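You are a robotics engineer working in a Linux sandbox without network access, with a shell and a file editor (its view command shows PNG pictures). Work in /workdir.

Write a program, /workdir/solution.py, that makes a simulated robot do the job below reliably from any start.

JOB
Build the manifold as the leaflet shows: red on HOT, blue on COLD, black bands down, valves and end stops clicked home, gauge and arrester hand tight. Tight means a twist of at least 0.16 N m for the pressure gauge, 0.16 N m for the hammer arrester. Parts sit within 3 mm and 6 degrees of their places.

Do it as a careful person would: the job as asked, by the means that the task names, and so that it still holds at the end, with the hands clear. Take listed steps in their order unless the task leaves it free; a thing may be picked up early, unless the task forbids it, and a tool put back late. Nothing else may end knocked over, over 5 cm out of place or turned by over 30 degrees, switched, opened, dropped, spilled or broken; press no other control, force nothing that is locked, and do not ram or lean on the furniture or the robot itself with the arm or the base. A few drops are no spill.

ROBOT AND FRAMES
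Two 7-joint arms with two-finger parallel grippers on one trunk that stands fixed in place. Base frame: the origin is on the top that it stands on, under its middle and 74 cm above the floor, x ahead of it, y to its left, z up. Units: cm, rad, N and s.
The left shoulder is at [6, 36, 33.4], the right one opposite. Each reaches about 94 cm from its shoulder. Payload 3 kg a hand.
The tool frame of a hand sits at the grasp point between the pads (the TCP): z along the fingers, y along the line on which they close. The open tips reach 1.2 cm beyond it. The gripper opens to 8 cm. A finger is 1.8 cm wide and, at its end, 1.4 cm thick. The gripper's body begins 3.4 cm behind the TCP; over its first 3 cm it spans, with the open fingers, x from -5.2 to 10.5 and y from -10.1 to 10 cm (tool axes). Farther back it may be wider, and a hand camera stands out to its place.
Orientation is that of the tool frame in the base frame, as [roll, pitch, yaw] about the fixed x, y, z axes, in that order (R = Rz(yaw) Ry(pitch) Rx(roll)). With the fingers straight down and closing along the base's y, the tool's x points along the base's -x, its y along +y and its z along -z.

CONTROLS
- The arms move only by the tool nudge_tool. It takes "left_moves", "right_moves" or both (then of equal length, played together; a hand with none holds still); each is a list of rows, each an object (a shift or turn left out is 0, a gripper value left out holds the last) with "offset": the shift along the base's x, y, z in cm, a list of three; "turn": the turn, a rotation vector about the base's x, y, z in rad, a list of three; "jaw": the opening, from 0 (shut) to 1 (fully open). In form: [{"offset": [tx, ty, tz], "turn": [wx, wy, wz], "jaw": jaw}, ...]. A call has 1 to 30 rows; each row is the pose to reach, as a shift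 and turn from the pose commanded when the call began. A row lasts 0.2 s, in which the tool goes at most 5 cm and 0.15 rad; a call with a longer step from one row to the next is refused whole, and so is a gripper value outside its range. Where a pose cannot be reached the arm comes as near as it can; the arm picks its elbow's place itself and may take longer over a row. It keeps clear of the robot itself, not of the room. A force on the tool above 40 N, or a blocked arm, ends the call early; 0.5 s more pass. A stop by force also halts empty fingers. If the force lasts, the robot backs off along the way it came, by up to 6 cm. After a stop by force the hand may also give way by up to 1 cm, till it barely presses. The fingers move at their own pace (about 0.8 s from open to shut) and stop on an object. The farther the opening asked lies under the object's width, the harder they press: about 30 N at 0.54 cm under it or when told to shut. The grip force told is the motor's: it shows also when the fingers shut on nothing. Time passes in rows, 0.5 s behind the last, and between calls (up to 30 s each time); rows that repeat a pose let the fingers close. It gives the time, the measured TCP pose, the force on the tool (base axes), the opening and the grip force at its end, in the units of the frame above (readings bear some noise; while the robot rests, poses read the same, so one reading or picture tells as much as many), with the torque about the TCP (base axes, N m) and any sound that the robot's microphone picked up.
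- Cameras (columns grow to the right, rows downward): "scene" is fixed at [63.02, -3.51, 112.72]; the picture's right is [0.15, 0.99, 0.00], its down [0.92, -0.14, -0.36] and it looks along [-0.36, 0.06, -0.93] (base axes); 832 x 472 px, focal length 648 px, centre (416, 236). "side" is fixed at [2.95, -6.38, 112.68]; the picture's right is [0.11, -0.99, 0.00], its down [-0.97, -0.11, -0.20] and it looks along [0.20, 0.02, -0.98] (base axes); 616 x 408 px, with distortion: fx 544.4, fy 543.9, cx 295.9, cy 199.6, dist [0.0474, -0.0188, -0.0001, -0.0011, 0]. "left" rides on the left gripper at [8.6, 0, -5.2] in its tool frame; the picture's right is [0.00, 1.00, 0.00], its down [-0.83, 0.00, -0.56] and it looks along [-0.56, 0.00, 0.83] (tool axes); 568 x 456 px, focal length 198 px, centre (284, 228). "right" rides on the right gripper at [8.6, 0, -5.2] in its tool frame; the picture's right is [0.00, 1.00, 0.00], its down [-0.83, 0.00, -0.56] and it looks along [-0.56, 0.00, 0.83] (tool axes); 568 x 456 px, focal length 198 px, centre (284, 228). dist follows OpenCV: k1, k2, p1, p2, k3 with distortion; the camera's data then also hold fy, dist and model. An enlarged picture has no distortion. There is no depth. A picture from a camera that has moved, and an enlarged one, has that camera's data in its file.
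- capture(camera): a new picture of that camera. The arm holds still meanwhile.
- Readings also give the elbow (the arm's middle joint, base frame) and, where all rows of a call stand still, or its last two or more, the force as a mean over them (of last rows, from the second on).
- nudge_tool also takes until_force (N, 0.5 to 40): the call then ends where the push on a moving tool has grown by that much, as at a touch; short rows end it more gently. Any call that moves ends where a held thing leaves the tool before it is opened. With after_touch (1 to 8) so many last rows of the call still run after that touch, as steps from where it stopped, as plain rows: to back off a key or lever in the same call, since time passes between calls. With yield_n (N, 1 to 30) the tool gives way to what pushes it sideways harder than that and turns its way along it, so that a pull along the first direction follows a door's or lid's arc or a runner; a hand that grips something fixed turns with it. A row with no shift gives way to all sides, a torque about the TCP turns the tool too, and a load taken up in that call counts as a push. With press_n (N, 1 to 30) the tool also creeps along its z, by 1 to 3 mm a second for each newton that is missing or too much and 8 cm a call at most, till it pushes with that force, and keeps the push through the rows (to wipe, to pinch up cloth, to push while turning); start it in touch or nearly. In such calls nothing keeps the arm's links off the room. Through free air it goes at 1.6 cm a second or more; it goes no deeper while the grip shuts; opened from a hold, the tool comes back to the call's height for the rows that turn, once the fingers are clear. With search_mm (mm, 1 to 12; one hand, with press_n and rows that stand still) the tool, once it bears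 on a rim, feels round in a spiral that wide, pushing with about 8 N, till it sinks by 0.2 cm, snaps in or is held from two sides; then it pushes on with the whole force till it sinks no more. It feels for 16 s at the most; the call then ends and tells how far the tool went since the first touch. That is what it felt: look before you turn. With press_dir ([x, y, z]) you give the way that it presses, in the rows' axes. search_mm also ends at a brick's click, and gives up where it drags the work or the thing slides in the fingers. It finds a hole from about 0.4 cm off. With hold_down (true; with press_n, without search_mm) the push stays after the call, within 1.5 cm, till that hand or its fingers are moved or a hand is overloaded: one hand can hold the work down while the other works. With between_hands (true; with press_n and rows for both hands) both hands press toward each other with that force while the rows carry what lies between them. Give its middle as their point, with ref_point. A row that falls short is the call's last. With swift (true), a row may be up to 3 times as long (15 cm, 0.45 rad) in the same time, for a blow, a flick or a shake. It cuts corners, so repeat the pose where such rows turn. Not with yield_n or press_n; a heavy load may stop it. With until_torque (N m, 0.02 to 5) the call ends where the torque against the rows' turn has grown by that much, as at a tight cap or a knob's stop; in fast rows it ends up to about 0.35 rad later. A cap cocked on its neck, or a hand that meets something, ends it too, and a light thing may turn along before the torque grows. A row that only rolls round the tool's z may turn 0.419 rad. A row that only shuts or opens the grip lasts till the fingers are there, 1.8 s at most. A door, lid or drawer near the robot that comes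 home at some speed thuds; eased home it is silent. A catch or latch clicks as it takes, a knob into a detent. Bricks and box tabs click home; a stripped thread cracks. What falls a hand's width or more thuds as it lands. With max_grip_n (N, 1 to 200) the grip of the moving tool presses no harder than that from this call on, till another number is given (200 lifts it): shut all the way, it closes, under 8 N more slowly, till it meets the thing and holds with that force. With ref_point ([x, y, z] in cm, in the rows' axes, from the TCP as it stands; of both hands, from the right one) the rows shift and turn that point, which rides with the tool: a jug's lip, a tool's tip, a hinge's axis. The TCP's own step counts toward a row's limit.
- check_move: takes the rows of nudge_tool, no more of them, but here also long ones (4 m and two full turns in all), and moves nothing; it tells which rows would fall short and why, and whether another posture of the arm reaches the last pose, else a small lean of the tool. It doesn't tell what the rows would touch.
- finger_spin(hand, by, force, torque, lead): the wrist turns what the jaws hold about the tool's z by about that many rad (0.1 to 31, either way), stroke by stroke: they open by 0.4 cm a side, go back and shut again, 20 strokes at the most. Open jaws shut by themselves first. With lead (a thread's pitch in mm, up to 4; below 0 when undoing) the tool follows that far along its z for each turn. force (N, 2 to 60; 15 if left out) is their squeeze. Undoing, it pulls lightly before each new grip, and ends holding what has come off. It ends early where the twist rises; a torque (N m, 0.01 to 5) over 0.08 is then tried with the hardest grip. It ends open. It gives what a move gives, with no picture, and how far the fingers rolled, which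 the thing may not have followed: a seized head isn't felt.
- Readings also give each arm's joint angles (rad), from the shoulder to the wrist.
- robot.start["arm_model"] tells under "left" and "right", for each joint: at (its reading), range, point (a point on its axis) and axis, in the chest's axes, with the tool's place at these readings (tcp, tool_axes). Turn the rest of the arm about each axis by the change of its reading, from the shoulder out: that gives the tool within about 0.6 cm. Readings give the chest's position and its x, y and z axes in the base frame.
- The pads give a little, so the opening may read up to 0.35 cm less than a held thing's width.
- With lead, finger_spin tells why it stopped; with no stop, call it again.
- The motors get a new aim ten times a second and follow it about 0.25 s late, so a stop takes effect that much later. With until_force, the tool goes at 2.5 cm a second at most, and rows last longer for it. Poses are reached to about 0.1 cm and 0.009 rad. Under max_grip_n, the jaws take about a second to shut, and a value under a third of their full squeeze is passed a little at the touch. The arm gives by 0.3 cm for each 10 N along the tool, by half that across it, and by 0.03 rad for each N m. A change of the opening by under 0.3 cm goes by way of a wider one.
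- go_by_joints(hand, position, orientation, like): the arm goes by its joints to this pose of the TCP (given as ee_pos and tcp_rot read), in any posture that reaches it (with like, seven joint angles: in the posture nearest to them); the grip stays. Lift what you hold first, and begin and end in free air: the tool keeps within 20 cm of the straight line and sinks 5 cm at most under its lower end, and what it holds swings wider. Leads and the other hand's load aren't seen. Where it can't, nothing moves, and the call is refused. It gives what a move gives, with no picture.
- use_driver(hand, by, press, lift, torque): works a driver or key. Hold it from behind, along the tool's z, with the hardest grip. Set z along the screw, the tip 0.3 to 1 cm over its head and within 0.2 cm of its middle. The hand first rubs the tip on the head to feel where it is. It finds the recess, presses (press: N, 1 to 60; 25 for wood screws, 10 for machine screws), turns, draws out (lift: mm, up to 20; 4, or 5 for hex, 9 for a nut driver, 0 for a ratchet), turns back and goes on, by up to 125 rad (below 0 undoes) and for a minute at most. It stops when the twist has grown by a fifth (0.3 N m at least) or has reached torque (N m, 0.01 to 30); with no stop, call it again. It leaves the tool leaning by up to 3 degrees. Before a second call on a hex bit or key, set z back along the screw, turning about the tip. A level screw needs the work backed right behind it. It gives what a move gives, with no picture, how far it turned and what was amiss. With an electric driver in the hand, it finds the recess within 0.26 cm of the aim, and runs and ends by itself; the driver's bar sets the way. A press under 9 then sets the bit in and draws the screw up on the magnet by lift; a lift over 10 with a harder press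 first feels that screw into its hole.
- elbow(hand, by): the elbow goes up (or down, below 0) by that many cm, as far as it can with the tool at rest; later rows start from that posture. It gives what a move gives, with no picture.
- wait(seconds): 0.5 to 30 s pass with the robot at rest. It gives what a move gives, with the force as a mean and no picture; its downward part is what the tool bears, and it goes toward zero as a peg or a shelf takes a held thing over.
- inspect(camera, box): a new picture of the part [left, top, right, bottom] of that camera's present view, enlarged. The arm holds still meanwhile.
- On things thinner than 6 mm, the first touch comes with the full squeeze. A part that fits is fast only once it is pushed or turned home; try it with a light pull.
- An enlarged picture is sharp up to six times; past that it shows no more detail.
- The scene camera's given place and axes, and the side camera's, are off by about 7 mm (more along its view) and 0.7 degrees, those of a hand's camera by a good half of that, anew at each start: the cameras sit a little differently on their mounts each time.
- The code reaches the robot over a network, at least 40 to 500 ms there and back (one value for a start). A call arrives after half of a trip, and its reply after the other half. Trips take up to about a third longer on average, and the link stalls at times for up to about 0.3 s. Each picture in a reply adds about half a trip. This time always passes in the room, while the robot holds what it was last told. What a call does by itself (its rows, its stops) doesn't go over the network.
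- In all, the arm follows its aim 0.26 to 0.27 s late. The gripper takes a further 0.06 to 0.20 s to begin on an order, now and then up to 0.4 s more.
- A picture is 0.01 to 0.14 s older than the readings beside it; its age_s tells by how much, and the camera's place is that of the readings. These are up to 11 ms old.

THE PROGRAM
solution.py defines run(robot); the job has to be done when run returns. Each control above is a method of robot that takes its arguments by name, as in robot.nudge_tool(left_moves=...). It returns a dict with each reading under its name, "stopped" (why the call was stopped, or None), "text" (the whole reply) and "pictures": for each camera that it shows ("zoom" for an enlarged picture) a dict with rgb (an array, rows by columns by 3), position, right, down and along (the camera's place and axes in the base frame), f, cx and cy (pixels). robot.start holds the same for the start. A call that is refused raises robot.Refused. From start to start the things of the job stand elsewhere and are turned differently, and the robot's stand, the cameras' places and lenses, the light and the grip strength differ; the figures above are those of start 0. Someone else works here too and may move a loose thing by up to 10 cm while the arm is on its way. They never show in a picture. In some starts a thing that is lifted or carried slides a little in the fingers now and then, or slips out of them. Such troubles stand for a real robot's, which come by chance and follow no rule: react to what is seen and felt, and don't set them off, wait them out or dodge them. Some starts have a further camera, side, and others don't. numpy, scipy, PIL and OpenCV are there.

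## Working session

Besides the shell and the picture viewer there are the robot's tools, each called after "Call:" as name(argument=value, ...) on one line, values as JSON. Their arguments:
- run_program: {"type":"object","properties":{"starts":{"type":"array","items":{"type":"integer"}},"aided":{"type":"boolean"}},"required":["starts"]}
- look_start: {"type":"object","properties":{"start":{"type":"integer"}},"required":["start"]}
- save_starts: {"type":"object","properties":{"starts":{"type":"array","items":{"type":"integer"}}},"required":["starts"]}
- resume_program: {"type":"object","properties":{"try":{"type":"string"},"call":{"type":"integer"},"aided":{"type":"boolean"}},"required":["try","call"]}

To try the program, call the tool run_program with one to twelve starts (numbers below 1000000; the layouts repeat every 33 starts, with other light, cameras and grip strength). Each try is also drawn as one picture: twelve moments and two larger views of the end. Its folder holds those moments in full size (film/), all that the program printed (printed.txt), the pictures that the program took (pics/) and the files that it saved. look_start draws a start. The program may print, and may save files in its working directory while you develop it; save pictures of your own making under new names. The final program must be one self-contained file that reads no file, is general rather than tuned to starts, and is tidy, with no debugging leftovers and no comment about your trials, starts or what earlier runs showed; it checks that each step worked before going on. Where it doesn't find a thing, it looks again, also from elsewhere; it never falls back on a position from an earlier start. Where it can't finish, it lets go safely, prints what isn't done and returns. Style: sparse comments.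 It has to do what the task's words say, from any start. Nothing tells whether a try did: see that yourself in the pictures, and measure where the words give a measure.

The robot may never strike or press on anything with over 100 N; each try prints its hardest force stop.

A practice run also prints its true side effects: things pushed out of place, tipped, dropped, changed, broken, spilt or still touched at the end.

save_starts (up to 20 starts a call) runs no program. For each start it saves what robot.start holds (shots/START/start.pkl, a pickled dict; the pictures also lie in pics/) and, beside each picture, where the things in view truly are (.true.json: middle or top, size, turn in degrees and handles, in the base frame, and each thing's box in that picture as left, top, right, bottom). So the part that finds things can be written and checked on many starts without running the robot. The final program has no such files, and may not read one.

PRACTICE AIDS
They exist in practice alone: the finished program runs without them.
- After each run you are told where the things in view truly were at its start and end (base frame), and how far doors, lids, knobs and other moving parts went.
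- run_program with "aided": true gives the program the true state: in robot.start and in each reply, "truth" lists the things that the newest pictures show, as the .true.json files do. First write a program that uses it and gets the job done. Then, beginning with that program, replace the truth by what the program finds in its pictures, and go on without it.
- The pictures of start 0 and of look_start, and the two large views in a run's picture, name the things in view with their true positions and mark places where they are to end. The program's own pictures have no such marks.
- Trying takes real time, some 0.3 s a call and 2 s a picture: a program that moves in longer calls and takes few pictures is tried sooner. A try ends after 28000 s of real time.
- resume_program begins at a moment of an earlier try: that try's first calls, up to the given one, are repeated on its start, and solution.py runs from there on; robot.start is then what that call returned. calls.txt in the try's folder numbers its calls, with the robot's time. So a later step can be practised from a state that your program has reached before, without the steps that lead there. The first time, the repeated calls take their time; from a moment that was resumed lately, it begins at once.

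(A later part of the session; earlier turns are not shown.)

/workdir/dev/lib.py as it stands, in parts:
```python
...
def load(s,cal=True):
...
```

View /workdir/start0/pics/000_scene.png

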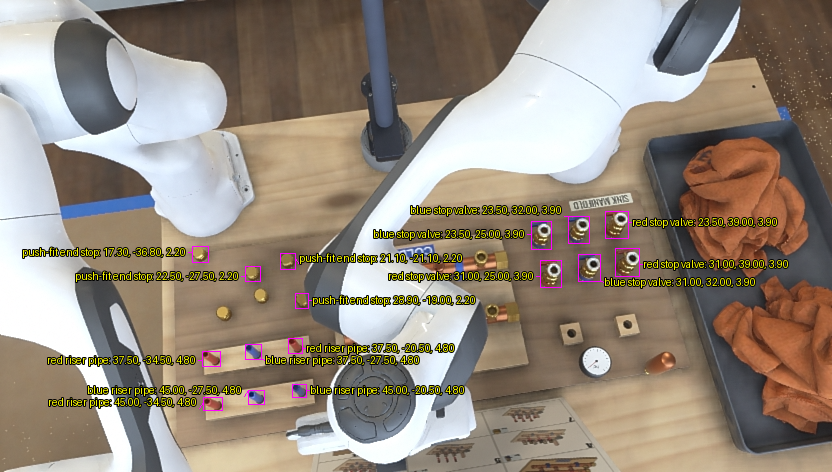

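```bash
cd /workdir; cat dev/collect1.py; cat dev/base.py | head -120; cat dev/t_ref.py dev/t_board.py; cat dev/ed.py
```

```text
import numpy as np, cv2, pickle
from scipy.spatial.transform import Rotation as Rot
np.set_printoptions(precision=3,suppress=True,linewidth=170)
def rpy(r): return Rot.from_euler('xyz', r)
def down(yaw=0.0, tilt=(0,0,0)):
    return Rot.from_rotvec(tilt)*Rot.from_rotvec([0,0,yaw])*Rot.from_matrix(np.diag([-1.,1,-1]))
M=np.array([[0,1,0],[-.8265,0,-.563],[-.563,0,.8265]]).T
CAL={'left':[0.505,0.065,0.33,0.0035,-0.002,-0.0025],'right':[0.11,0.14,-1.025,0.0035,0,-0.003]}
class Bot:
    def __init__(s, robot):
        s.r=robot; s.last=dict(robot.start)
    def take(s,o):
        s.last.update(o); s.o=o
        for k,v in o.items():
            if 'reach' in k or 'sound' in k or 'heard' in k or (k=='stopped' and v): print('   !',k,v)
        return o
    def meas(s,h): return np.array(s.last[h+'_ee_pos'],float), rpy(s.last[h+'_tcp_rot'])
    def go(s,h,p=None,R=None,jaw=None,step=4.0,hold=0,**kw):
        p0,R0=s.meas(h)
        p=p0 if p is None else np.array(p,float); R=R0 if R is None else R
        rv=(R*R0.inv()).as_rotvec(); d=p-p0
        n=max(1,int(np.ceil(max(np.linalg.norm(d)/step,np.linalg.norm(rv)/0.13))))
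        if n+hold>30:
            s.go(h,p0+d/2,Rot.from_rotvec(rv/2)*R0,jaw,step,0,**kw); return s.go(h,p,R,jaw,step,hold,**kw)
        rows=[]
        for i in list(range(1,n+1))+[n]*hold:
            row={'offset':(d*i/n).tolist(),'turn':(rv*i/n).tolist()}
            if jaw is not None: row['jaw']=jaw
            rows.append(row)
        return s.take(s.r.nudge_tool(**{h+'_moves':rows},**kw))
    def fine(s,h,p,R,tol=0.03,n=4,**kw):
        s.go(h,p,R,hold=1,**kw)
        for i in range(n):
            e=s.meas(h)[0]-p
            if np.linalg.norm(e)<tol: break
            s.go(h,p,R,hold=1)
        print('fine',i,s.meas(h)[0]-p)
    def rel(s,h,d,n=1,hold=0,turn=(0,0,0),jaw=None,**kw):
        rows=[{'offset':(np.array(d,float)*i/n).tolist(),'turn':(np.array(turn,float)*i/n).tolist()} for i in list(range(1,n+1))+[n]*hold]
        if jaw is not None:
            for r in rows: r['jaw']=jaw
        return s.take(s.r.nudge_tool(**{h+'_moves':rows},**kw))
    def show(s,h,tag=''):
        o=s.o; print(tag,o.get('clock'),o[h+'_ee_pos'],o[h+'_tcp_rot'],'F',o.get(h+'_mean force') or o[h+'_contact_force'],'M',o[h+'_moment'],'w',o[h+'_width'],o[h+'_grasp_force'],{k:v for k,v in o.items() if not k.startswith(('left_','right_','chest','text','truth','pictures','clock','stopped')) and 'joints allow' not in k})
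    def cam(s,h):
        p,R=s.meas(h); A=R.as_matrix()@M; x=np.array(CAL[h]); A2=A@Rot.from_rotvec(x[3:]).as_matrix()
        return dict(position=p+R.apply([8.6,0,-5.15])+A@x[:3],right=A2[:,0],down=A2[:,1],along=A2[:,2],f=198.3,cx=284.,cy=228.,pose=(p,R))
    def snap(s,h,name,P=None,half=3):
        c=s.cam(h)
        if P is None: q=s.r.capture(camera=h)['pictures'][h]
        else:
            u,v=proj(c,P); r=min(227,half*c['f']/((np.asarray(P)-c['position'])@c['along'])); w=r*568/456
            u=np.clip(u,w,568-w); v=np.clip(v,r,456-r)
            q=s.r.inspect(camera=h,box=[int(u-w),int(v-r),int(u+w),int(v+r)])['pictures']['zoom']
        c.update({k:q[k] for k in('rgb','f','cx','cy')}); c['both']={k:s.meas(k) for k in('left','right')}
        pickle.dump(c,open(name+'.pkl','wb')); cv2.imwrite(name+'.png',c['rgb'][:,:,::-1]); return c
    def truth(s,name):
        o=s.r.capture(camera='scene')
        for t in o['truth']:
            if name in t['name']: print('  T',t['name'],t['centre'],t['yaw'],t['tilt'],t['foot_top_z'])
def proj(c,P):
    d=np.asarray(P,float)-np.asarray(c['position']); z=d@np.asarray(c['along'])
    return np.stack([c['cx']+c['f']*(d@np.asarray(c['right']))/z, c['cy']+c['f']*(d@np.asarray(c['down']))/z],-1)
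class Chain:
    def __init__(s, model, origin):
        s.at=np.array(model['at']); s.lo,s.hi=np.array(model['range']).T
        s.pt=np.array(model['point'])+origin; s.ax=np.array(model['axis']); s.ax/=np.linalg.norm(s.ax,axis=1)[:,None]
        s.tcp=np.array(model['tcp'])+origin; s.R=np.array(model['tool_axes']).T
    def fk(s,q):
        n=len(q); R=np.tile(np.eye(3),(n,1,1)); t=np.zeros((n,3)); P=[];A=[]
        for j in range(7):
            p=R@s.pt[j]+t; a=R@s.ax[j]; P.append(p);A.append(a)
            Q=Rot.from_rotvec(a*(q[:,j]-s.at[j])[:,None]).as_matrix()
            R=Q@R; t=np.einsum('nij,nj->ni',Q,t-p)+p
        return R@s.tcp+t,R@s.R,np.stack(P,1),np.stack(A,1)
    def ik(s,p,R,q,it=40,m=0.06):
        q=np.array(q,float)
        for i in range(it):
            t,Q,P,A=s.fk(q)
            e=np.c_[(p-t)/20,Rot.from_matrix(R@Q.transpose(0,2,1)).as_rotvec()]
            J=np.concatenate([np.cross(A,t[:,None]-P)/20,A],2).transpose(0,2,1)
            for k in range(2):
                d=np.einsum('nij,ni->nj',J,np.linalg.solve(J@J.transpose(0,2,1)+0.003*np.eye(6),e[...,None])[...,0])
                if k==0: J=J*~(((q<=s.lo+m)&(d<0))|((q>=s.hi-m)&(d>0)))[:,None,:]
            q=np.clip(q+d*np.minimum(1,0.4/(abs(d).max(1,keepdims=True)+1e-9)),s.lo+m,s.hi-m)
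        return q,np.linalg.norm(e,axis=1)<0.005
def grasp(yaw,lean): return down(yaw)*Rot.from_rotvec([0,lean,0])
def run(robot):
    b=Bot(robot); out=[]
    tr=robot.start['truth']; ri=np.array([t['centre'] for t in tr if 'riser' in t['name']])
    B=np.array([ri[:,0].max()-12.5, ri[:,1].min()+34.5-1.5,0]) if len(ri)>3 else np.array([35,-3,0])
    def shot(h,tag,p,yaw,lean=0,boxes=(None,)):
        b.go(h,p,grasp(yaw,lean),hold=2)
        for bx in boxes:
            q=robot.capture(camera=h)['pictures'][h] if bx is None else robot.inspect(camera=h,box=bx)['pictures']['zoom']
            P,R=b.meas(h); out.append(dict(hand=h,tag=tag,p=P,R=R.as_matrix(),rgb=q['rgb'],f=q['f'],cx=q['cx'],cy=q['cy'],zoom=bx is not None,given=q['position']))
    Z=[[110,0,458,280]]
    b.go('right',[45,-50,45],down(0)); b.go('left',b.meas('left')[0]*[1,1,0]+[0,0,32])
    shot('left','wide',[36,0,32],-0.3)
    for i,(dx,dy,z,yaw,lean) in enumerate([(0,0,22,0,0),(0,0,18,-1.57,0),(0,0,22,-2.6,0),(0,-5,19,-1.4,.6),(0,0,20,1.57,0)]):
        shot('left','cal',B+[dx,dy,z],yaw,lean)
    shot('left','zone',[44,30,26],1.2,0,Z); shot('left','zone',[50,36,27],0,0,Z); shot('left','zone',[37,22,26],-.6,0,Z); shot('left','zone',[34,36,27],0,.45,Z);shot('left','zone',[42,28,27],-1.4,0,Z)
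    b.go('left',[45,50,45],down(0)); b.go('right',[38,-5,28],down(0))
    
    for i,(dx,dy,z,yaw,lean) in enumerate([(0,0,22,0,0),(0,0,18,1.57,0),(0,0,22,2.8,0),(0,5,19,1.4,.6),(0,0,20,-1.1,0)]):
        shot('right','cal',B+[dx,dy,z],yaw,lean)
    shot('right','zone',[42,-30,26],-1.2,0,Z); shot('right','zone',[50,-36,27],0,0,Z); shot('right','zone',[34,-36,27],0,.45,Z); shot('right','zone',[26,-18,24],.7,.45,Z); shot('right','zone',[34,-24,26],1.4,0,Z);shot('right','zone',[50,-16,28],.3,0,Z)
    b.go('right',[45,-50,45],down(0))
    o=robot.capture(camera='scene')
    pickle.dump(dict(views=out,truth=tr,B=B,scene=o['pictures']['scene']),open('survey.pkl','wb'))
import numpy as np, cv2, pickle
from scipy.spatial.transform import Rotation as Rot
np.set_printoptions(precision=3,suppress=True,linewidth=170)
def rpy(r): return Rot.from_euler('xyz', r)
def down(yaw=0.0, tilt=(0,0,0)):
    return Rot.from_rotvec(tilt)*Rot.from_rotvec([0,0,yaw])*Rot.from_matrix(np.diag([-1.,1,-1]))
M=np.array([[0,1,0],[-.8265,0,-.563],[-.563,0,.8265]]).T
CAL={'left':[0.505,0.065,0.33,0.0035,-0.002,-0.0025],'right':[0.11,0.14,-1.025,0.0035,0,-0.003]}
class Bot:
    def __init__(s, robot):
        s.r=robot; s.last=dict(robot.start)
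    def take(s,o):
        s.last.update(o); s.o=o
        for k,v in o.items():
            if 'reach' in k or 'sound' in k or 'heard' in k or (k=='stopped' and v): print('   !',k,v)
        return o
    def meas(s,h): return np.array(s.last[h+'_ee_pos'],float), rpy(s.last[h+'_tcp_rot'])
    def go(s,h,p=None,R=None,jaw=None,step=4.0,hold=0,**kw):
        p0,R0=s.meas(h)
        p=p0 if p is None else np.array(p,float); R=R0 if R is None else R
        rv=(R*R0.inv()).as_rotvec(); d=p-p0
        n=max(1,int(np.ceil(max(np.linalg.norm(d)/step,np.linalg.norm(rv)/0.13))))
        if n+hold>30:
            s.go(h,p0+d/2,Rot.from_rotvec(rv/2)*R0,jaw,step,0,**kw); return s.go(h,p,R,jaw,step,hold,**kw)
        rows=[]
        for i in list(range(1,n+1))+[n]*hold:
            row={'offset':(d*i/n).tolist(),'turn':(rv*i/n).tolist()}
            if jaw is not None: row['jaw']=jaw
            rows.append(row)
        return s.take(s.r.nudge_tool(**{h+'_moves':rows},**kw))
    def fine(s,h,p,R,tol=0.03,n=4,**kw):
        s.go(h,p,R,hold=1,**kw)
        for i in range(n):
            e=s.meas(h)[0]-p
            if np.linalg.norm(e)<tol: break
            s.go(h,p,R,hold=1)
        print('fine',i,s.meas(h)[0]-p)
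    def rel(s,h,d,n=1,hold=0,turn=(0,0,0),jaw=None,**kw):
        rows=[{'offset':(np.array(d,float)*i/n).tolist(),'turn':(np.array(turn,float)*i/n).tolist()} for i in list(range(1,n+1))+[n]*hold]
        if jaw is not None:
            for r in rows: r['jaw']=jaw
        return s.take(s.r.nudge_tool(**{h+'_moves':rows},**kw))
    def show(s,h,tag=''):
        o=s.o; print(tag,o.get('clock'),o[h+'_ee_pos'],o[h+'_tcp_rot'],'F',o.get(h+'_mean force') or o[h+'_contact_force'],'M',o[h+'_moment'],'w',o[h+'_width'],o[h+'_grasp_force'],{k:v for k,v in o.items() if not k.startswith(('left_','right_','chest','text','truth','pictures','clock','stopped')) and 'joints allow' not in k})
    def cam(s,h):
        p,R=s.meas(h); A=R.as_matrix()@M; x=np.array(CAL[h]); A2=A@Rot.from_rotvec(x[3:]).as_matrix()
        return dict(position=p+R.apply([8.6,0,-5.15])+A@x[:3],right=A2[:,0],down=A2[:,1],along=A2[:,2],f=198.3,cx=284.,cy=228.,pose=(p,R))
    def snap(s,h,name,P=None,half=3):
        c=s.cam(h)
        if P is None: q=s.r.capture(camera=h)['pictures'][h]
        else:
            u,v=proj(c,P); r=min(227,half*c['f']/((np.asarray(P)-c['position'])@c['along'])); w=r*568/456
            u=np.clip(u,w,568-w); v=np.clip(v,r,456-r)
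            q=s.r.inspect(camera=h,box=[int(u-w),int(v-r),int(u+w),int(v+r)])['pictures']['zoom']
        c.update({k:q[k] for k in('rgb','f','cx','cy')}); c['both']={k:s.meas(k) for k in('left','right')}
        pickle.dump(c,open(name+'.pkl','wb')); cv2.imwrite(name+'.png',c['rgb'][:,:,::-1]); return c
    def truth(s,name):
        o=s.r.capture(camera='scene')
        for t in o['truth']:
            if name in t['name']: print('  T',t['name'],t['centre'],t['yaw'],t['tilt'],t['foot_top_z'])
def proj(c,P):
    d=np.asarray(P,float)-np.asarray(c['position']); z=d@np.asarray(c['along'])
    return np.stack([c['cx']+c['f']*(d@np.asarray(c['right']))/z, c['cy']+c['f']*(d@np.asarray(c['down']))/z],-1)
exec(open('dev/lib.py').read())
res={}
for s in [int(a) for a in sys.argv[1:]] or ST:
    d,cams,vs,b=load(s); t=time.time()
    S=Search(vs,b.hulls()); sd=S.seeds((2,-47),(64,b.p[1]+49)); sd=[p for p in sd if not(p[0]-b.p[0]>19.4 and -16<p[1]-b.p[1]<27) and np.hypot(p[0]-6,abs(p[1])-36)>8.5 and np.hypot(p[0],p[1])>7]
    fs=S.parts(sd); t1=time.time()
    print(s,len(sd),'%.1f'%(t1-t),[sum(p.shape is sh for p in fs) for sh in SHAPES],end=' ')
    for f in fs:
        if f.match<.55 or not f.upright: print('|',f.shape.name[:3],f.p.round(1),'' if f.upright else f.R[:,2].round(2),'%.2f'%(f.match),end='')
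    print()
    for tr in d['truth']:
        c=np.array(tr['centre'],float)
        if 'valve' in tr['name']: c-=0.5*heading(np.radians(tr['yaw']-90))
        f=min(fs,key=lambda p:np.linalg.norm(p.middle-c)); dy=np.degrees(wrap(bearing(f.R[:,0])-np.radians(tr['yaw']-90))) if f.shape is VALVE else 0
        if np.linalg.norm(f.middle-c)>1 or {RED:'red',BLUE:'blue',None:''}[f.colour] not in tr['name']: print('  MISS',tr['name'],c); continue
        res.setdefault(f.shape.name,[]).append(np.r_[f.middle-c,dy,f.match])
    pickle.dump([(f.shape.name,f.p,f.R,f.colour,f.match) for f in fs],open(f'dev/parts{s}.pkl','wb'))
for k,v in res.items(): v=np.array(v); print(k,v.mean(0),v.std(0),abs(v[:,:4]).max(0),v[:,4].min())
exec(open('dev/lib.py').read())
for s in ST:
    d,cams,vs,_=load(s,False); t=time.time(); v=vs[0]
    cams['left'].wood=np.median(chroma(v.rgb[60:260,140:420]).reshape(-1,2),0); w0=cams['left'].wood
    b=find_board(v); t1=time.time()
    if b is None: print(s,'none'); continue
    print(s,b.p-d['B'],round(b.yaw,3),end=' ')
    ok=calibrate([v for v in vs if v.tag=='cal'],b); t2=time.time()
    for v in vs: v.settle()
    L=find_leaflet(vs,b); l=[h-b.p for h in L]
    print(ok,b.p-d['B'],round(b.yaw,3),w0-cams['left'].wood,L and np.r_[l[0][0,:2],l[0][-1,1],l[-1][0,0]].round(1),'%.1f %.1f %.1f'%(t1-t,t2-t1,time.time()-t2))
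v=vs[2]; im=v.rgb.copy(); im[v.blind]=im[v.blind]//2+np.uint8([0,100,0]); sheet([im,draw(vs[0],L)],2)
class Ed:
    def __init__(s,name):
        import glob
        s.p=glob.glob(f'/workdir/src/{name}*.py')[0]; s.s=open(s.p).read()
    def __call__(s,a,b,n=1):
        assert s.s.count(a)>=1,('MISSING',a)
        assert n==0 or s.s.count(a)==n,('COUNT',s.s.count(a),a)
        s.s=s.s.replace(a,b); open(s.p,'w').write(s.s)
    def between(s,a,b,new):
        i=s.s.index(a); j=s.s.index(b,i+len(a)) if b else len(s.s)
        s.s=s.s[:i]+new+s.s[j:]; open(s.p,'w').write(s.s)
```

```bash
cd /workdir; ls runs/019_start2 runs/019_start2/*/ | head -40; head -30 runs/019_start2/calls.txt | cut -c1-250; ls shots/0 shots/0/*; python3 -c "
import json;d=json.load(open('shots/3/pics/000_scene.true.json')) if False else None"; cat alltrue.py
```

```text
runs/019_start2:
calls.txt
film
film.png
pics
printed.txt
solution.py

runs/019_start2/film/:
00_0s.png
01_0s.png
02_5s.png
03_5s.png
04_5s.png
05_14s.png
06_14s.png
07_20s.png
08_20s.png
09_20s.png
10_24s.png
11_24s.png

runs/019_start2/pics/:
000_left.json
000_left.png
000_right.json
000_right.png
000_scene.json
000_scene.png
000_side.json
000_side.png
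024_right.json
024_right.png
025_left.json
025_left.png
026_side.json
026_side.png
032_right.json
032_right.png
033_left.json
1 2.9 s nudge_tool
2 4.4 s nudge_tool
3 4.5 s check_move
4 4.7 s check_move
5 4.8 s check_move
6 4.9 s check_move
7 5.1 s check_move
8 5.2 s check_move
9 5.4 s check_move
10 5.5 s check_move
11 5.7 s check_move
12 5.8 s check_move
13 6.0 s check_move
14 6.1 s check_move
15 6.3 s check_move
16 6.4 s check_move
17 6.5 s check_move
18 10.0 s nudge_tool
19 13.9 s nudge_tool
20 14.0 s check_move
21 15.7 s nudge_tool
22 15.8 s capture
23 16.1 s capture
24 16.3 s capture
25 19.7 s nudge_tool
26 21.0 s nudge_tool
27 21.1 s check_move
28 22.8 s nudge_tool
29 23.0 s capture
30 23.2 s capture
shots/0/start.pkl

shots/0:
pics
start.pkl

shots/0/pics:
000_left.json
000_left.png
000_left.true.json
000_right.json
000_right.png
000_right.true.json
000_scene.json
000_scene.png
000_scene.true.json
000_side.json
000_side.png
000_side.true.json
import json,glob,pickle,numpy as np
for s in range(33):
    th={}
    for f in glob.glob(f'shots/{s}/pics/*.true.json'):
        for t in json.load(open(f))['things']:
            th[(t['name'],tuple(t['centre']))]=t
    d=pickle.load(open(f'shots/{s}/start.pkl','rb'))
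    out={}
    for (n,c),t in sorted(th.items()):
        k=''.join(w[0] for w in n.split())
        out.setdefault(k,[]).append(f"{c[0]:.0f},{c[1]:.0f}"+(f"@{t['yaw']:.0f}" if 'valve' in n and t['yaw']!=-90 else '')+(f"z{t['foot_top_z'][0]}" if t['foot_top_z'][0]!=0.9 else '')+(f"T{t['tilt']}" if t['tilt'] else ''))
    print(s,'side' in d['pictures'],np.round(d['pictures']['scene']['position']).astype(int).tolist(),' | '.join(k+' '+' '.join(v) for k,v in out.items()))
```

```bash
cd /workdir; timeout 100 python3 alltrue.py | cut -c1-330; for r in 014 015 016 017 018; do echo == $r; sed -n '/^def run/,$p' runs/${r}_start2/solution.py | head -70; done | cut -c1-220 | head -150
```

```text
0 True [63, -4, 113] brp 38,-28 45,-28 45,-20 | bsv 24,25 24,32 31,32 | pes 17,-37 21,-21 22,-28 29,-19 | rrp 38,-34 38,-20 45,-34 | rsv 24,39 31,25 31,39
1 True [16, -16, 115] brp 38,-28 45,-28 45,-20 | bsv 24,25 24,32 32,32@-69 | pes 4,-19z0.0 18,-21 22,-28 48,-18 | rrp 38,-34 38,-20 45,-34 | rsv 24,39 34,26@97 36,39@-34
2 True [4, -1, 109] brp 42,-28 50,-28 50,-20 | bsv 28,25 28,32 36,32 | pes 24,-34 28,-20 32,-28 37,-17 | rrp 42,-34 42,-20 50,-34 | rsv 27,40@-124 36,41@-156 36,25
3 True [22, -4, 111] brp 42,-28 50,-28 50,-20 | bsv 28,25 28,32 36,32 | pes 20,-32z-0.1T90 22,-23 28,-20 34,-20 | rrp 42,-34 42,-20 50,-34 | rsv 27,39@176 36,39 38,26@89
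4 True [6, -15, 108] brp 42,-28 50,-28 50,-20 | bsv 26,26@63 29,45@-162 39,34@-95 | pes 18,-23z-0.1T90 24,-18 28,-37 44,-17 | rrp 42,-34 42,-20 50,-34 | rsv 28,39 36,25 36,39
5 True [1, -15, 115] brp 38,-28 45,-28 45,-20 | bsv 24,25 24,32 31,32 | pes 11,-21z0.0 24,-28 25,-40 29,-20 | rrp 38,-34 38,-20 45,-34 | rsv 24,39 31,26@30 31,39
6 True [2, -14, 105] brp 38,-28 45,-28 45,-20 | bsv 24,25 24,32 31,32 | pes 14,-17z-0.1T90 21,-41 22,-28 26,-21 | rrp 38,-34 38,-20 45,-34 | rsv 24,39 31,25 31,39
7 True [-7, -3, 103] brp 38,-28 45,-28 45,-20 | bsv 23,32@54 24,25 31,32 | pes 7,-23z0.0 15,-16z0.0 22,-28 27,-18 | rrp 38,-34 38,-20 45,-34 | rsv 24,39 30,26@114 31,39
8 True [71, 58, 76] brp 42,-28 50,-28 50,-20 | bsv 28,25 28,32 38,33@-32 | pes 12,-16z0.0 18,-31z0.0 30,-30 34,-20 | rrp 42,-34 42,-20 50,-34 | rsv 28,39 35,40@117 36,25
9 True [7, 0, 111] brp 38,-28 45,-28 45,-20 | bsv 24,25 24,32 30,32@167 | pes 22,-28 22,-20 27,-41 29,-20 | rrp 38,-34 38,-20 45,-34 | rsv 24,39 31,25 31,39
10 True [-9, -5, 106] brp 38,-28 45,-28 45,-20 | bsv 24,25 24,32 31,32 | pes 12,-14z0.0 18,-24 22,-41 30,-18 | rrp 38,-34 38,-20 45,-34 | rsv 24,39 30,24@-87 34,40@30
11 True [4, -22, 108] brp 38,-28 45,-28 45,-20 | bsv 24,25 24,32 31,32 | pes 18,-40 19,-22 24,-28 41,-22 | rrp 38,-34 38,-20 45,-34 | rsv 24,39 31,39 35,26@143
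12 True [11, -8, 106] brp 42,-32 50,-32 50,-26 | bsv 28,26@82 28,20 35,26@-51 | pes 17,-43z0.0 28,-32 28,-26 35,-22 | rrp 42,-40 42,-26 50,-40 | rsv 25,34@4 36,34 38,19@139
13 True [4, -9, 113] brp 38,-28 45,-28 45,-20 | bsv 24,25 24,32 31,32 | pes 17,-37 19,-26 20,-19 29,-20 | rrp 38,-34 38,-20 45,-34 | rsv 24,39 31,26@-19 36,38@113
14 True [-6, -6, 112] brp 42,-28 50,-28 50,-20 | bsv 28,25 30,45@113 36,32 | pes 16,-14z0.0 22,-27 24,-37 54,-5 | rrp 42,-34 42,-20 50,-34 | rsv 28,39 36,25 39,37@-93
15 True [13, 0, 108] brp 38,-28 45,-28 45,-20 | bsv 24,25 24,32 31,32 | pes 22,-17 24,-28 24,-41 45,-17 | rrp 38,-34 38,-20 45,-34 | rsv 24,39 31,25 33,39@-170
16 True [5, 0, 107] brp 42,-32 50,-32 50,-26 | bsv 28,20 28,27 36,27 | pes 22,-36 28,-32 28,-26 38,-26 | rrp 42,-40 42,-26 50,-40 | rsv 28,34 36,20 39,34@159
17 True [7, -3, 109] brp 38,-28 45,-28 45,-20 | bsv 24,25 24,32 31,32 | pes 12,-21z0.0 21,-28 23,-18 32,-18 | rrp 38,-34 38,-20 45,-34 | rsv 24,39 35,24@44 35,37@-102
18 True [-4, -4, 113] brp 38,-28 45,-28 45,-20 | bsv 24,25 24,32 31,32 | pes 14,-22z-0.3T90 22,-34 26,-41 50,-6 | rrp 38,-34 38,-20 45,-34 | rsv 24,39 31,25 31,39
19 True [66, 2, 144] brp 38,-28 45,-28 45,-20 | bsv 23,34@151 24,25 31,32 | pes 14,-23z0.0 18,-41 21,-33 31,-20 | rrp 38,-34 38,-20 45,-34 | rsv 22,40@18 31,25 32,41@158
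20 True [-6, -3, 113] brp 38,-28 45,-28 45,-20 | bsv 22,32@-8 24,25 30,32@-50 | pes 8,-16z0.0 12,-20z0.0 17,-40 32,-18 | rrp 38,-34 38,-20 45,-34 | rsv 24,39 31,25 31,39
21 True [22, -17, 114] brp 42,-32 50,-32 50,-26 | bsv 28,27 29,17@-23 36,27 | pes 17,-37z0.0 23,-30 26,-22 31,-22 36,-31 | rrp 42,-40 42,-26 50,-40 | rsv 28,34 36,20
22 True [-5, -8, 109] brp 38,-28 45,-28 45,-20 | bsv 25,24@-58 25,34@-86 31,32 | pes 14,-17z-0.3T90 17,-28 24,-40 49,-13 | rrp 38,-34 38,-20 45,-34 | rsv 24,39 31,25 37,38@40
23 True [-6, -15, 107] brp 42,-32 50,-32 50,-26 | bsv 26,25@33 28,18@121 39,28@-82 | pes 15,-23z0.0 17,-36z0.0 29,-33 36,-27 | rrp 42,-40 42,-26 50,-40 | rsv 28,34@107 36,20 37,36@-154
24 True [39, -2, 112] brp 38,-28 45,-28 45,-20 | bsv 24,25 24,32 31,32 | pes 14,-23z-0.4T90 21,-22 26,-40 31,-21 | rrp 38,-34 38,-20 45,-34 | rsv 24,39 31,39 32,27@107
25 True [11, 2, 111] brp 42,-28 50,-28 50,-20 | bsv 28,25 28,32 36,32 | pes 23,-27 25,-43z0.0 30,-22 37,-19 | rrp 42,-34 42,-20 50,-34 | rsv 28,39 36,25 36,39
26 True [48, 2, 113] brp 42,-28 50,-28 50,-20 | bsv 28,25 34,40@150 36,32 | pes 19,-19z0.0 23,-34 25,-28 37,-18 | rrp 42,-34 42,-20 50,-34 | rsv 28,39 40,24@139 42,36@-58
27 True [7, -11, 111] brp 42,-28 50,-28 50,-20 | bsv 28,25 28,32 36,31@-158 | pes 22,-37 22,-15 25,-26 36,-17 | rrp 42,-34 42,-20 50,-34 | rsv 28,39 38,24@-176 40,39@-31
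28 True [25, -7, 107] brp 42,-28 50,-28 50,-20 | bsv 28,25 28,32 36,32 | pes 19,-33z-0.5T90 25,-29 28,-20 32,-18 | rrp 42,-34 42,-20 50,-34 | rsv 28,39 36,25 38,40@50
29 True [5, -9, 106] brp 38,-28 45,-28 45,-20 | bsv 24,25 24,32 30,32@-19 | pes 19,-39 20,-28 21,-20 34,-20 | rrp 38,-34 38,-20 45,-34 | rsv 24,39 31,25 33,40@162
30 True [-7, -5, 112] brp 38,-28 45,-28 45,-20 | bsv 22,34@-78 23,22@-114 31,32 | pes 19,-27 20,-21 24,-40 28,-18 | rrp 38,-34 38,-20 45,-34 | rsv 24,39 31,25 31,39
31 True [8, -10, 112] brp 38,-28 45,-28 45,-20 | bsv 24,25 24,32 31,32 | pes 10,-17z0.0 18,-40 19,-22 33,-18 | rrp 38,-34 38,-20 45,-34 | rsv 22,38@-118 31,25 31,39
32 True [-10, -12, 106] brp 38,-28 45,-28 45,-20 | bsv 24,25 25,32@-40 31,32 | pes 18,-18 25,-30 27,-38 31,-22 | rrp 38,-34 38,-20 45,-34 | rsv 24,39 31,25 31,39
== 014
def run(robot):
    b=Bot(robot); R=down(0)
    def pick(h,x,y,z,j=0.5,up=18):
        b.go(h,[x,y,up],R,jaw=j)
        b.fine(h,[x,y,z+2.5],R,tol=.08,n=1)
        b.fine(h,[x,y,z],R,tol=.06,step=1)
        b.rel(h,[0,0,0],jaw=0); b.show(h,'grip')
        b.rel(h,[0,0,3],n=3)
        b.go(h,[x,y,up],R,hold=2); b.show(h,'lift')
        return b.o[h+'_width']>0.5
    def release(h,j=0.5):
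        b.rel(h,[0,0,0],jaw=j); b.show(h,'open')
        b.rel(h,[0,0,5],n=2)
    def curve(h,st=0.2):
        for i in range(24):
            F=np.array(b.o.get(h+'_mean force',[0,0,0]))
            b.rel(h,[np.clip(F[0]*0.015,-.1,.1),np.clip(F[1]*0.015,-.1,.1),-st],hold=2); b.show(h,i)
            if b.o[h+'_contact_force'][2]>30 or b.o['stopped']: break
    h='left'
    if not pick(h,36.5,32,6.35): return
    b.go(h,[42.3,-1.5,18],R)
    b.fine(h,[42.3,-1.5,15.6],R,tol=.05,n=6)
    curve(h)
    b.truth('blue stop')
    b.rel(h,[0,0,0.8],hold=2); b.show(h,'relax')
    for d in([.3,0,0],[-.6,0,0],[.3,.3,0],[0,-.6,0],[0,.3,0],[0,0,.3],[0,0,-.3]):
        b.rel(h,d,hold=2); b.show(h,str(d))
    b.rel(h,[0,0,0],turn=[0,0,0.1],hold=2); b.show(h,'twist'); b.truth('blue stop')
    b.rel(h,[0,0,0],turn=[0,0,-0.1],hold=2); b.show(h,'twist')
    release(h); b.go(h,[45,30,30],R); b.truth('blue stop')
    h='right'
    if not pick(h,42.5,-27.5,7.6,0.4,23): return
    b.go(h,[42.3,-1.5,23],R)
    b.fine(h,[42.3,-1.5,20.8],R,tol=.05,n=6)
    curve(h)
    release(h,0.4); b.truth('blue riser')
    b.go(h,[40,-20,25],R)
    if not pick(h,27.5,-20.5,2.7,0.5,25): return
    b.go(h,[42.3,-1.5,25],R)
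    b.fine(h,[42.3,-1.5,21.7],R,tol=.05,n=6)
    curve(h)
    release(h); b.go(h,[45,-30,30],R); b.truth('')
== 015
def run(robot):
    b=Bot(robot); R=down(0)
    def pick(h,x,y,z,j=0.5,up=18):
        b.go(h,[x,y,up],R,jaw=j)
        b.fine(h,[x,y,z+2.5],R,tol=.08,n=1)
        b.fine(h,[x,y,z],R,tol=.06,step=1)
        b.rel(h,[0,0,0],jaw=0); b.show(h,'grip')
        b.rel(h,[0,0,3],n=3)
        b.go(h,[x,y,up],R,hold=2); b.show(h,'lift')
        return b.o[h+'_width']>0.5
    h='left'
    for nm,x,y,z,j,X in(('g',48.98,23.56,5.4,0.85,32.7),('a',50.55,35.52,9.2,0.6,42.3)):
        if not pick(h,x,y,z,j,22): return
        b.snap(h,nm+'0',b.meas(h)[0]-[0,0,2],4.5)
        b.go(h,[X,12.97,22],R)
        b.fine(h,[X,12.97,z-0.9+8.7],R,tol=.05,n=6)
        b.snap(h,nm+'1',[X,13,8.7],2.5)
        b.rel(h,[0,0,-2],n=16,until_force=4); b.show(h,'touch')
        b.snap(h,nm+'2',[X,13,8.7],2.5)
        for i in range(5):
            o=b.take(robot.finger_spin(hand=h,by=6.28,lead=1.4,torque=0.25)); b.show(h,'spin')
            if o['stopped']: break
        print(o['text'])
        b.snap(h,nm+'3',[X,13,8.7],2.5)
        b.rel(h,[0,0,0],jaw=0); b.show(h,'grip')
        b.rel(h,[0,0,0],turn=[0,0,-0.5],n=16,until_torque=0.22); b.show(h,'twist')
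        b.rel(h,[0,0,0],jaw=j); b.rel(h,[0,0,5],n=2); b.go(h,b.meas(h)[0]*[1,1,0]+[0,0,24],R)
    if not pick(h,36.5,32,6.35,up=24): return
    b.go(h,[32.7,-1.5,24],R)
    b.fine(h,[32.7,-1.5,15.6],R,tol=.05,n=6)
    b.rel(h,[0,0,-3.2],n=20,until_force=6); b.show(h,'push')
    b.rel(h,[0,0,-0.5],n=5,until_force=6); b.show(h,'push')
    b.truth('blue stop')
    for i in range(6): b.rel(h,[0,0,0.2],hold=2); b.show(h,'pull')
    b.rel(h,[0,0,-.5],n=5,hold=2); b.show(h,'back')
    b.rel(h,[0,0,0],turn=[0,0,0.1],hold=2); b.show(h,'twist'); b.truth('blue stop')
    b.rel(h,[0,0,0],jaw=.5); b.rel(h,[0,0,10],n=4)
== 016
def run(robot):
    b=Bot(robot); R=down(0)
    def pick(h,x,y,z,j=0.5,up=18):
        b.go(h,[x,y,up],R,jaw=j)
        b.go(h,[x,y,z+2.5],R)
        b.fine(h,[x,y,z],R,tol=.06,step=1)
        b.rel(h,[0,0,0],jaw=0)
        b.rel(h,[0,0,3],n=3)
        b.go(h,[x,y,up],R,hold=2); b.show(h,'lift')
        return b.o[h+'_width']>0.5
    def curve(h,st=0.2):
        for i in range(24):
            F=np.array(b.o.get(h+'_mean force',[0,0,0]))
            b.rel(h,[np.clip(F[0]*0.015,-.1,.1),np.clip(F[1]*0.015,-.1,.1),-st],hold=2); b.show(h,i)
            if b.o[h+'_contact_force'][2]>30 or b.o['stopped'] or 'heard' in b.o: break
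    h='left'
    if not pick(h,36.5,32,6.35): return
    b.go(h,[32.7,-1.5,18],R)
    b.fine(h,[32.7,-1.5,15.2],R,tol=.04,n=8)
    curve(h)
    b.truth('blue stop')
    for i in range(6): b.rel(h,[0,0,0.2],hold=2); b.show(h,'pull')
    b.rel(h,[0,0,-.3],n=5,hold=2); b.show(h,'back')
    b.rel(h,[0,0,0],turn=[0,0,0.1],hold=2); b.show(h,'twist'); b.truth('blue stop')
    b.rel(h,[0,0,0],jaw=.5); b.rel(h,[0,0,6],n=4); b.truth('blue stop')
    if not pick(h,36.5,25,6.35): return
    b.go(h,[42.3,-1.5,20],R)
    b.fine(h,[42.4,-1.4,15.4],R,tol=.04,n=8)
    b.rel(h,[0,0,0],hold=29,press_n=15,yield_n=1.5); b.show(h,'press')
    b.rel(h,[0,0,0],jaw=.5); b.rel(h,[0,0,6],n=4); b.truth('red stop')
== 017
def run(robot):
    b=Bot(robot)
    b.go('right',[40,-62,42],down(-0.6)); b.go('left',[45,10,32],down(0))
    def chk(h,pts):
        p0,R0=b.meas(h)
        rows=[{'offset':(np.array(p)-p0).tolist(),'turn':(R*R0.inv()).as_rotvec().tolist()} for p,R in pts]
        o=robot.check_move(**{h+'_moves':rows}); return o
    t=time.time()
    for p in([2,-2,30],[4,-19,12],[8,-16,5],[12,-14,3],[14,-22,3],[17,-43,3],[45,-41,3],[23,39,6]):
        o=chk('left',[([30,-10,25],down(-1)),([p[0],p[1],25],down(-1.4)),(p,down(-1.4))])
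        print(p,{k:v for k,v in o.items() if k!='text'})
    print(time.time()-t)
    b.go('left',[40,62,42],down(0.6)); b.go('right',[45,-20,32],down(0))
    for p in([2,-2,30],[4,-19,3],[8,-16,3],[12,-14,3],[14,-22,3],[17,-43,3],[22,40,6],[29,45,6],[24,25,6],[50,36,9]):
        o=chk('right',[([35,-10,25],down(1)),([p[0],p[1],25],down(1.3)),(p,down(1.3))])
        print(p,{k:v for k,v in o.items() if k!='text'})
    print(o['text'])
== 018
def run(robot):
    b=Bot(robot)
    def chk(h,pts,tag):
        p0,R0=b.meas(h)
        rows=[{'offset':(np.array(p)-p0).tolist(),'turn':(R*R0.inv()).as_rotvec().tolist()} for p,R in pts]
        o=robot.check_move(**{h+'_moves':rows}); print(tag,o.get(h+' hand would fall short','OK')[:230]); return o
    b.go('right',[52,-50,62],down(-0.3)); b.go('left',[36,-25,28],down(-1.5)); b.go('left',[34,-30,22],down(-3.0))
    print(b.last['left_joint angles'],b.last['right_joint angles'],b.last['right_elbow'])
    for az in(0,-0.55,0.6,1.1):
      u=np.array([np.cos(az),np.sin(az),0]); S=np.array([6,-36,0])
      for lean in(0,-.25,-.45):
        R=grasp(az+np.pi,lean)
        chk('left',[(S+u*26+[0,0,8],R),(S+u*22+[0,0,3],R),(S+u*10+[0,0,3],R)],f'L az{az} lean{lean}')
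    b.go('left',[40,0,30],down(-1.5)); b.go('left',[45,40,40],down(0)); b.go('right',[45,-36,30],down(0))
    ch=Chain(robot.start['arm_model']['right'],np.array(robot.start['chest position']))
    R=grasp(np.pi,-.2); p=np.array([27,-37,18.])
    q,ok=ch.ik(p,R.as_matrix(),[[0.1,0.375,-0.355,2.87,-2.668,-0.185,-0.654]]); print(q,ok)
    b.go('right',[36,-36,30],down(1.5)); b.go('right',[36,-36,30],down(3.0))
    b.take(robot.go_by_joints(hand='right',position=p.tolist(),orientation=R.as_euler('xyz').tolist(),like=q[0].tolist()))
```

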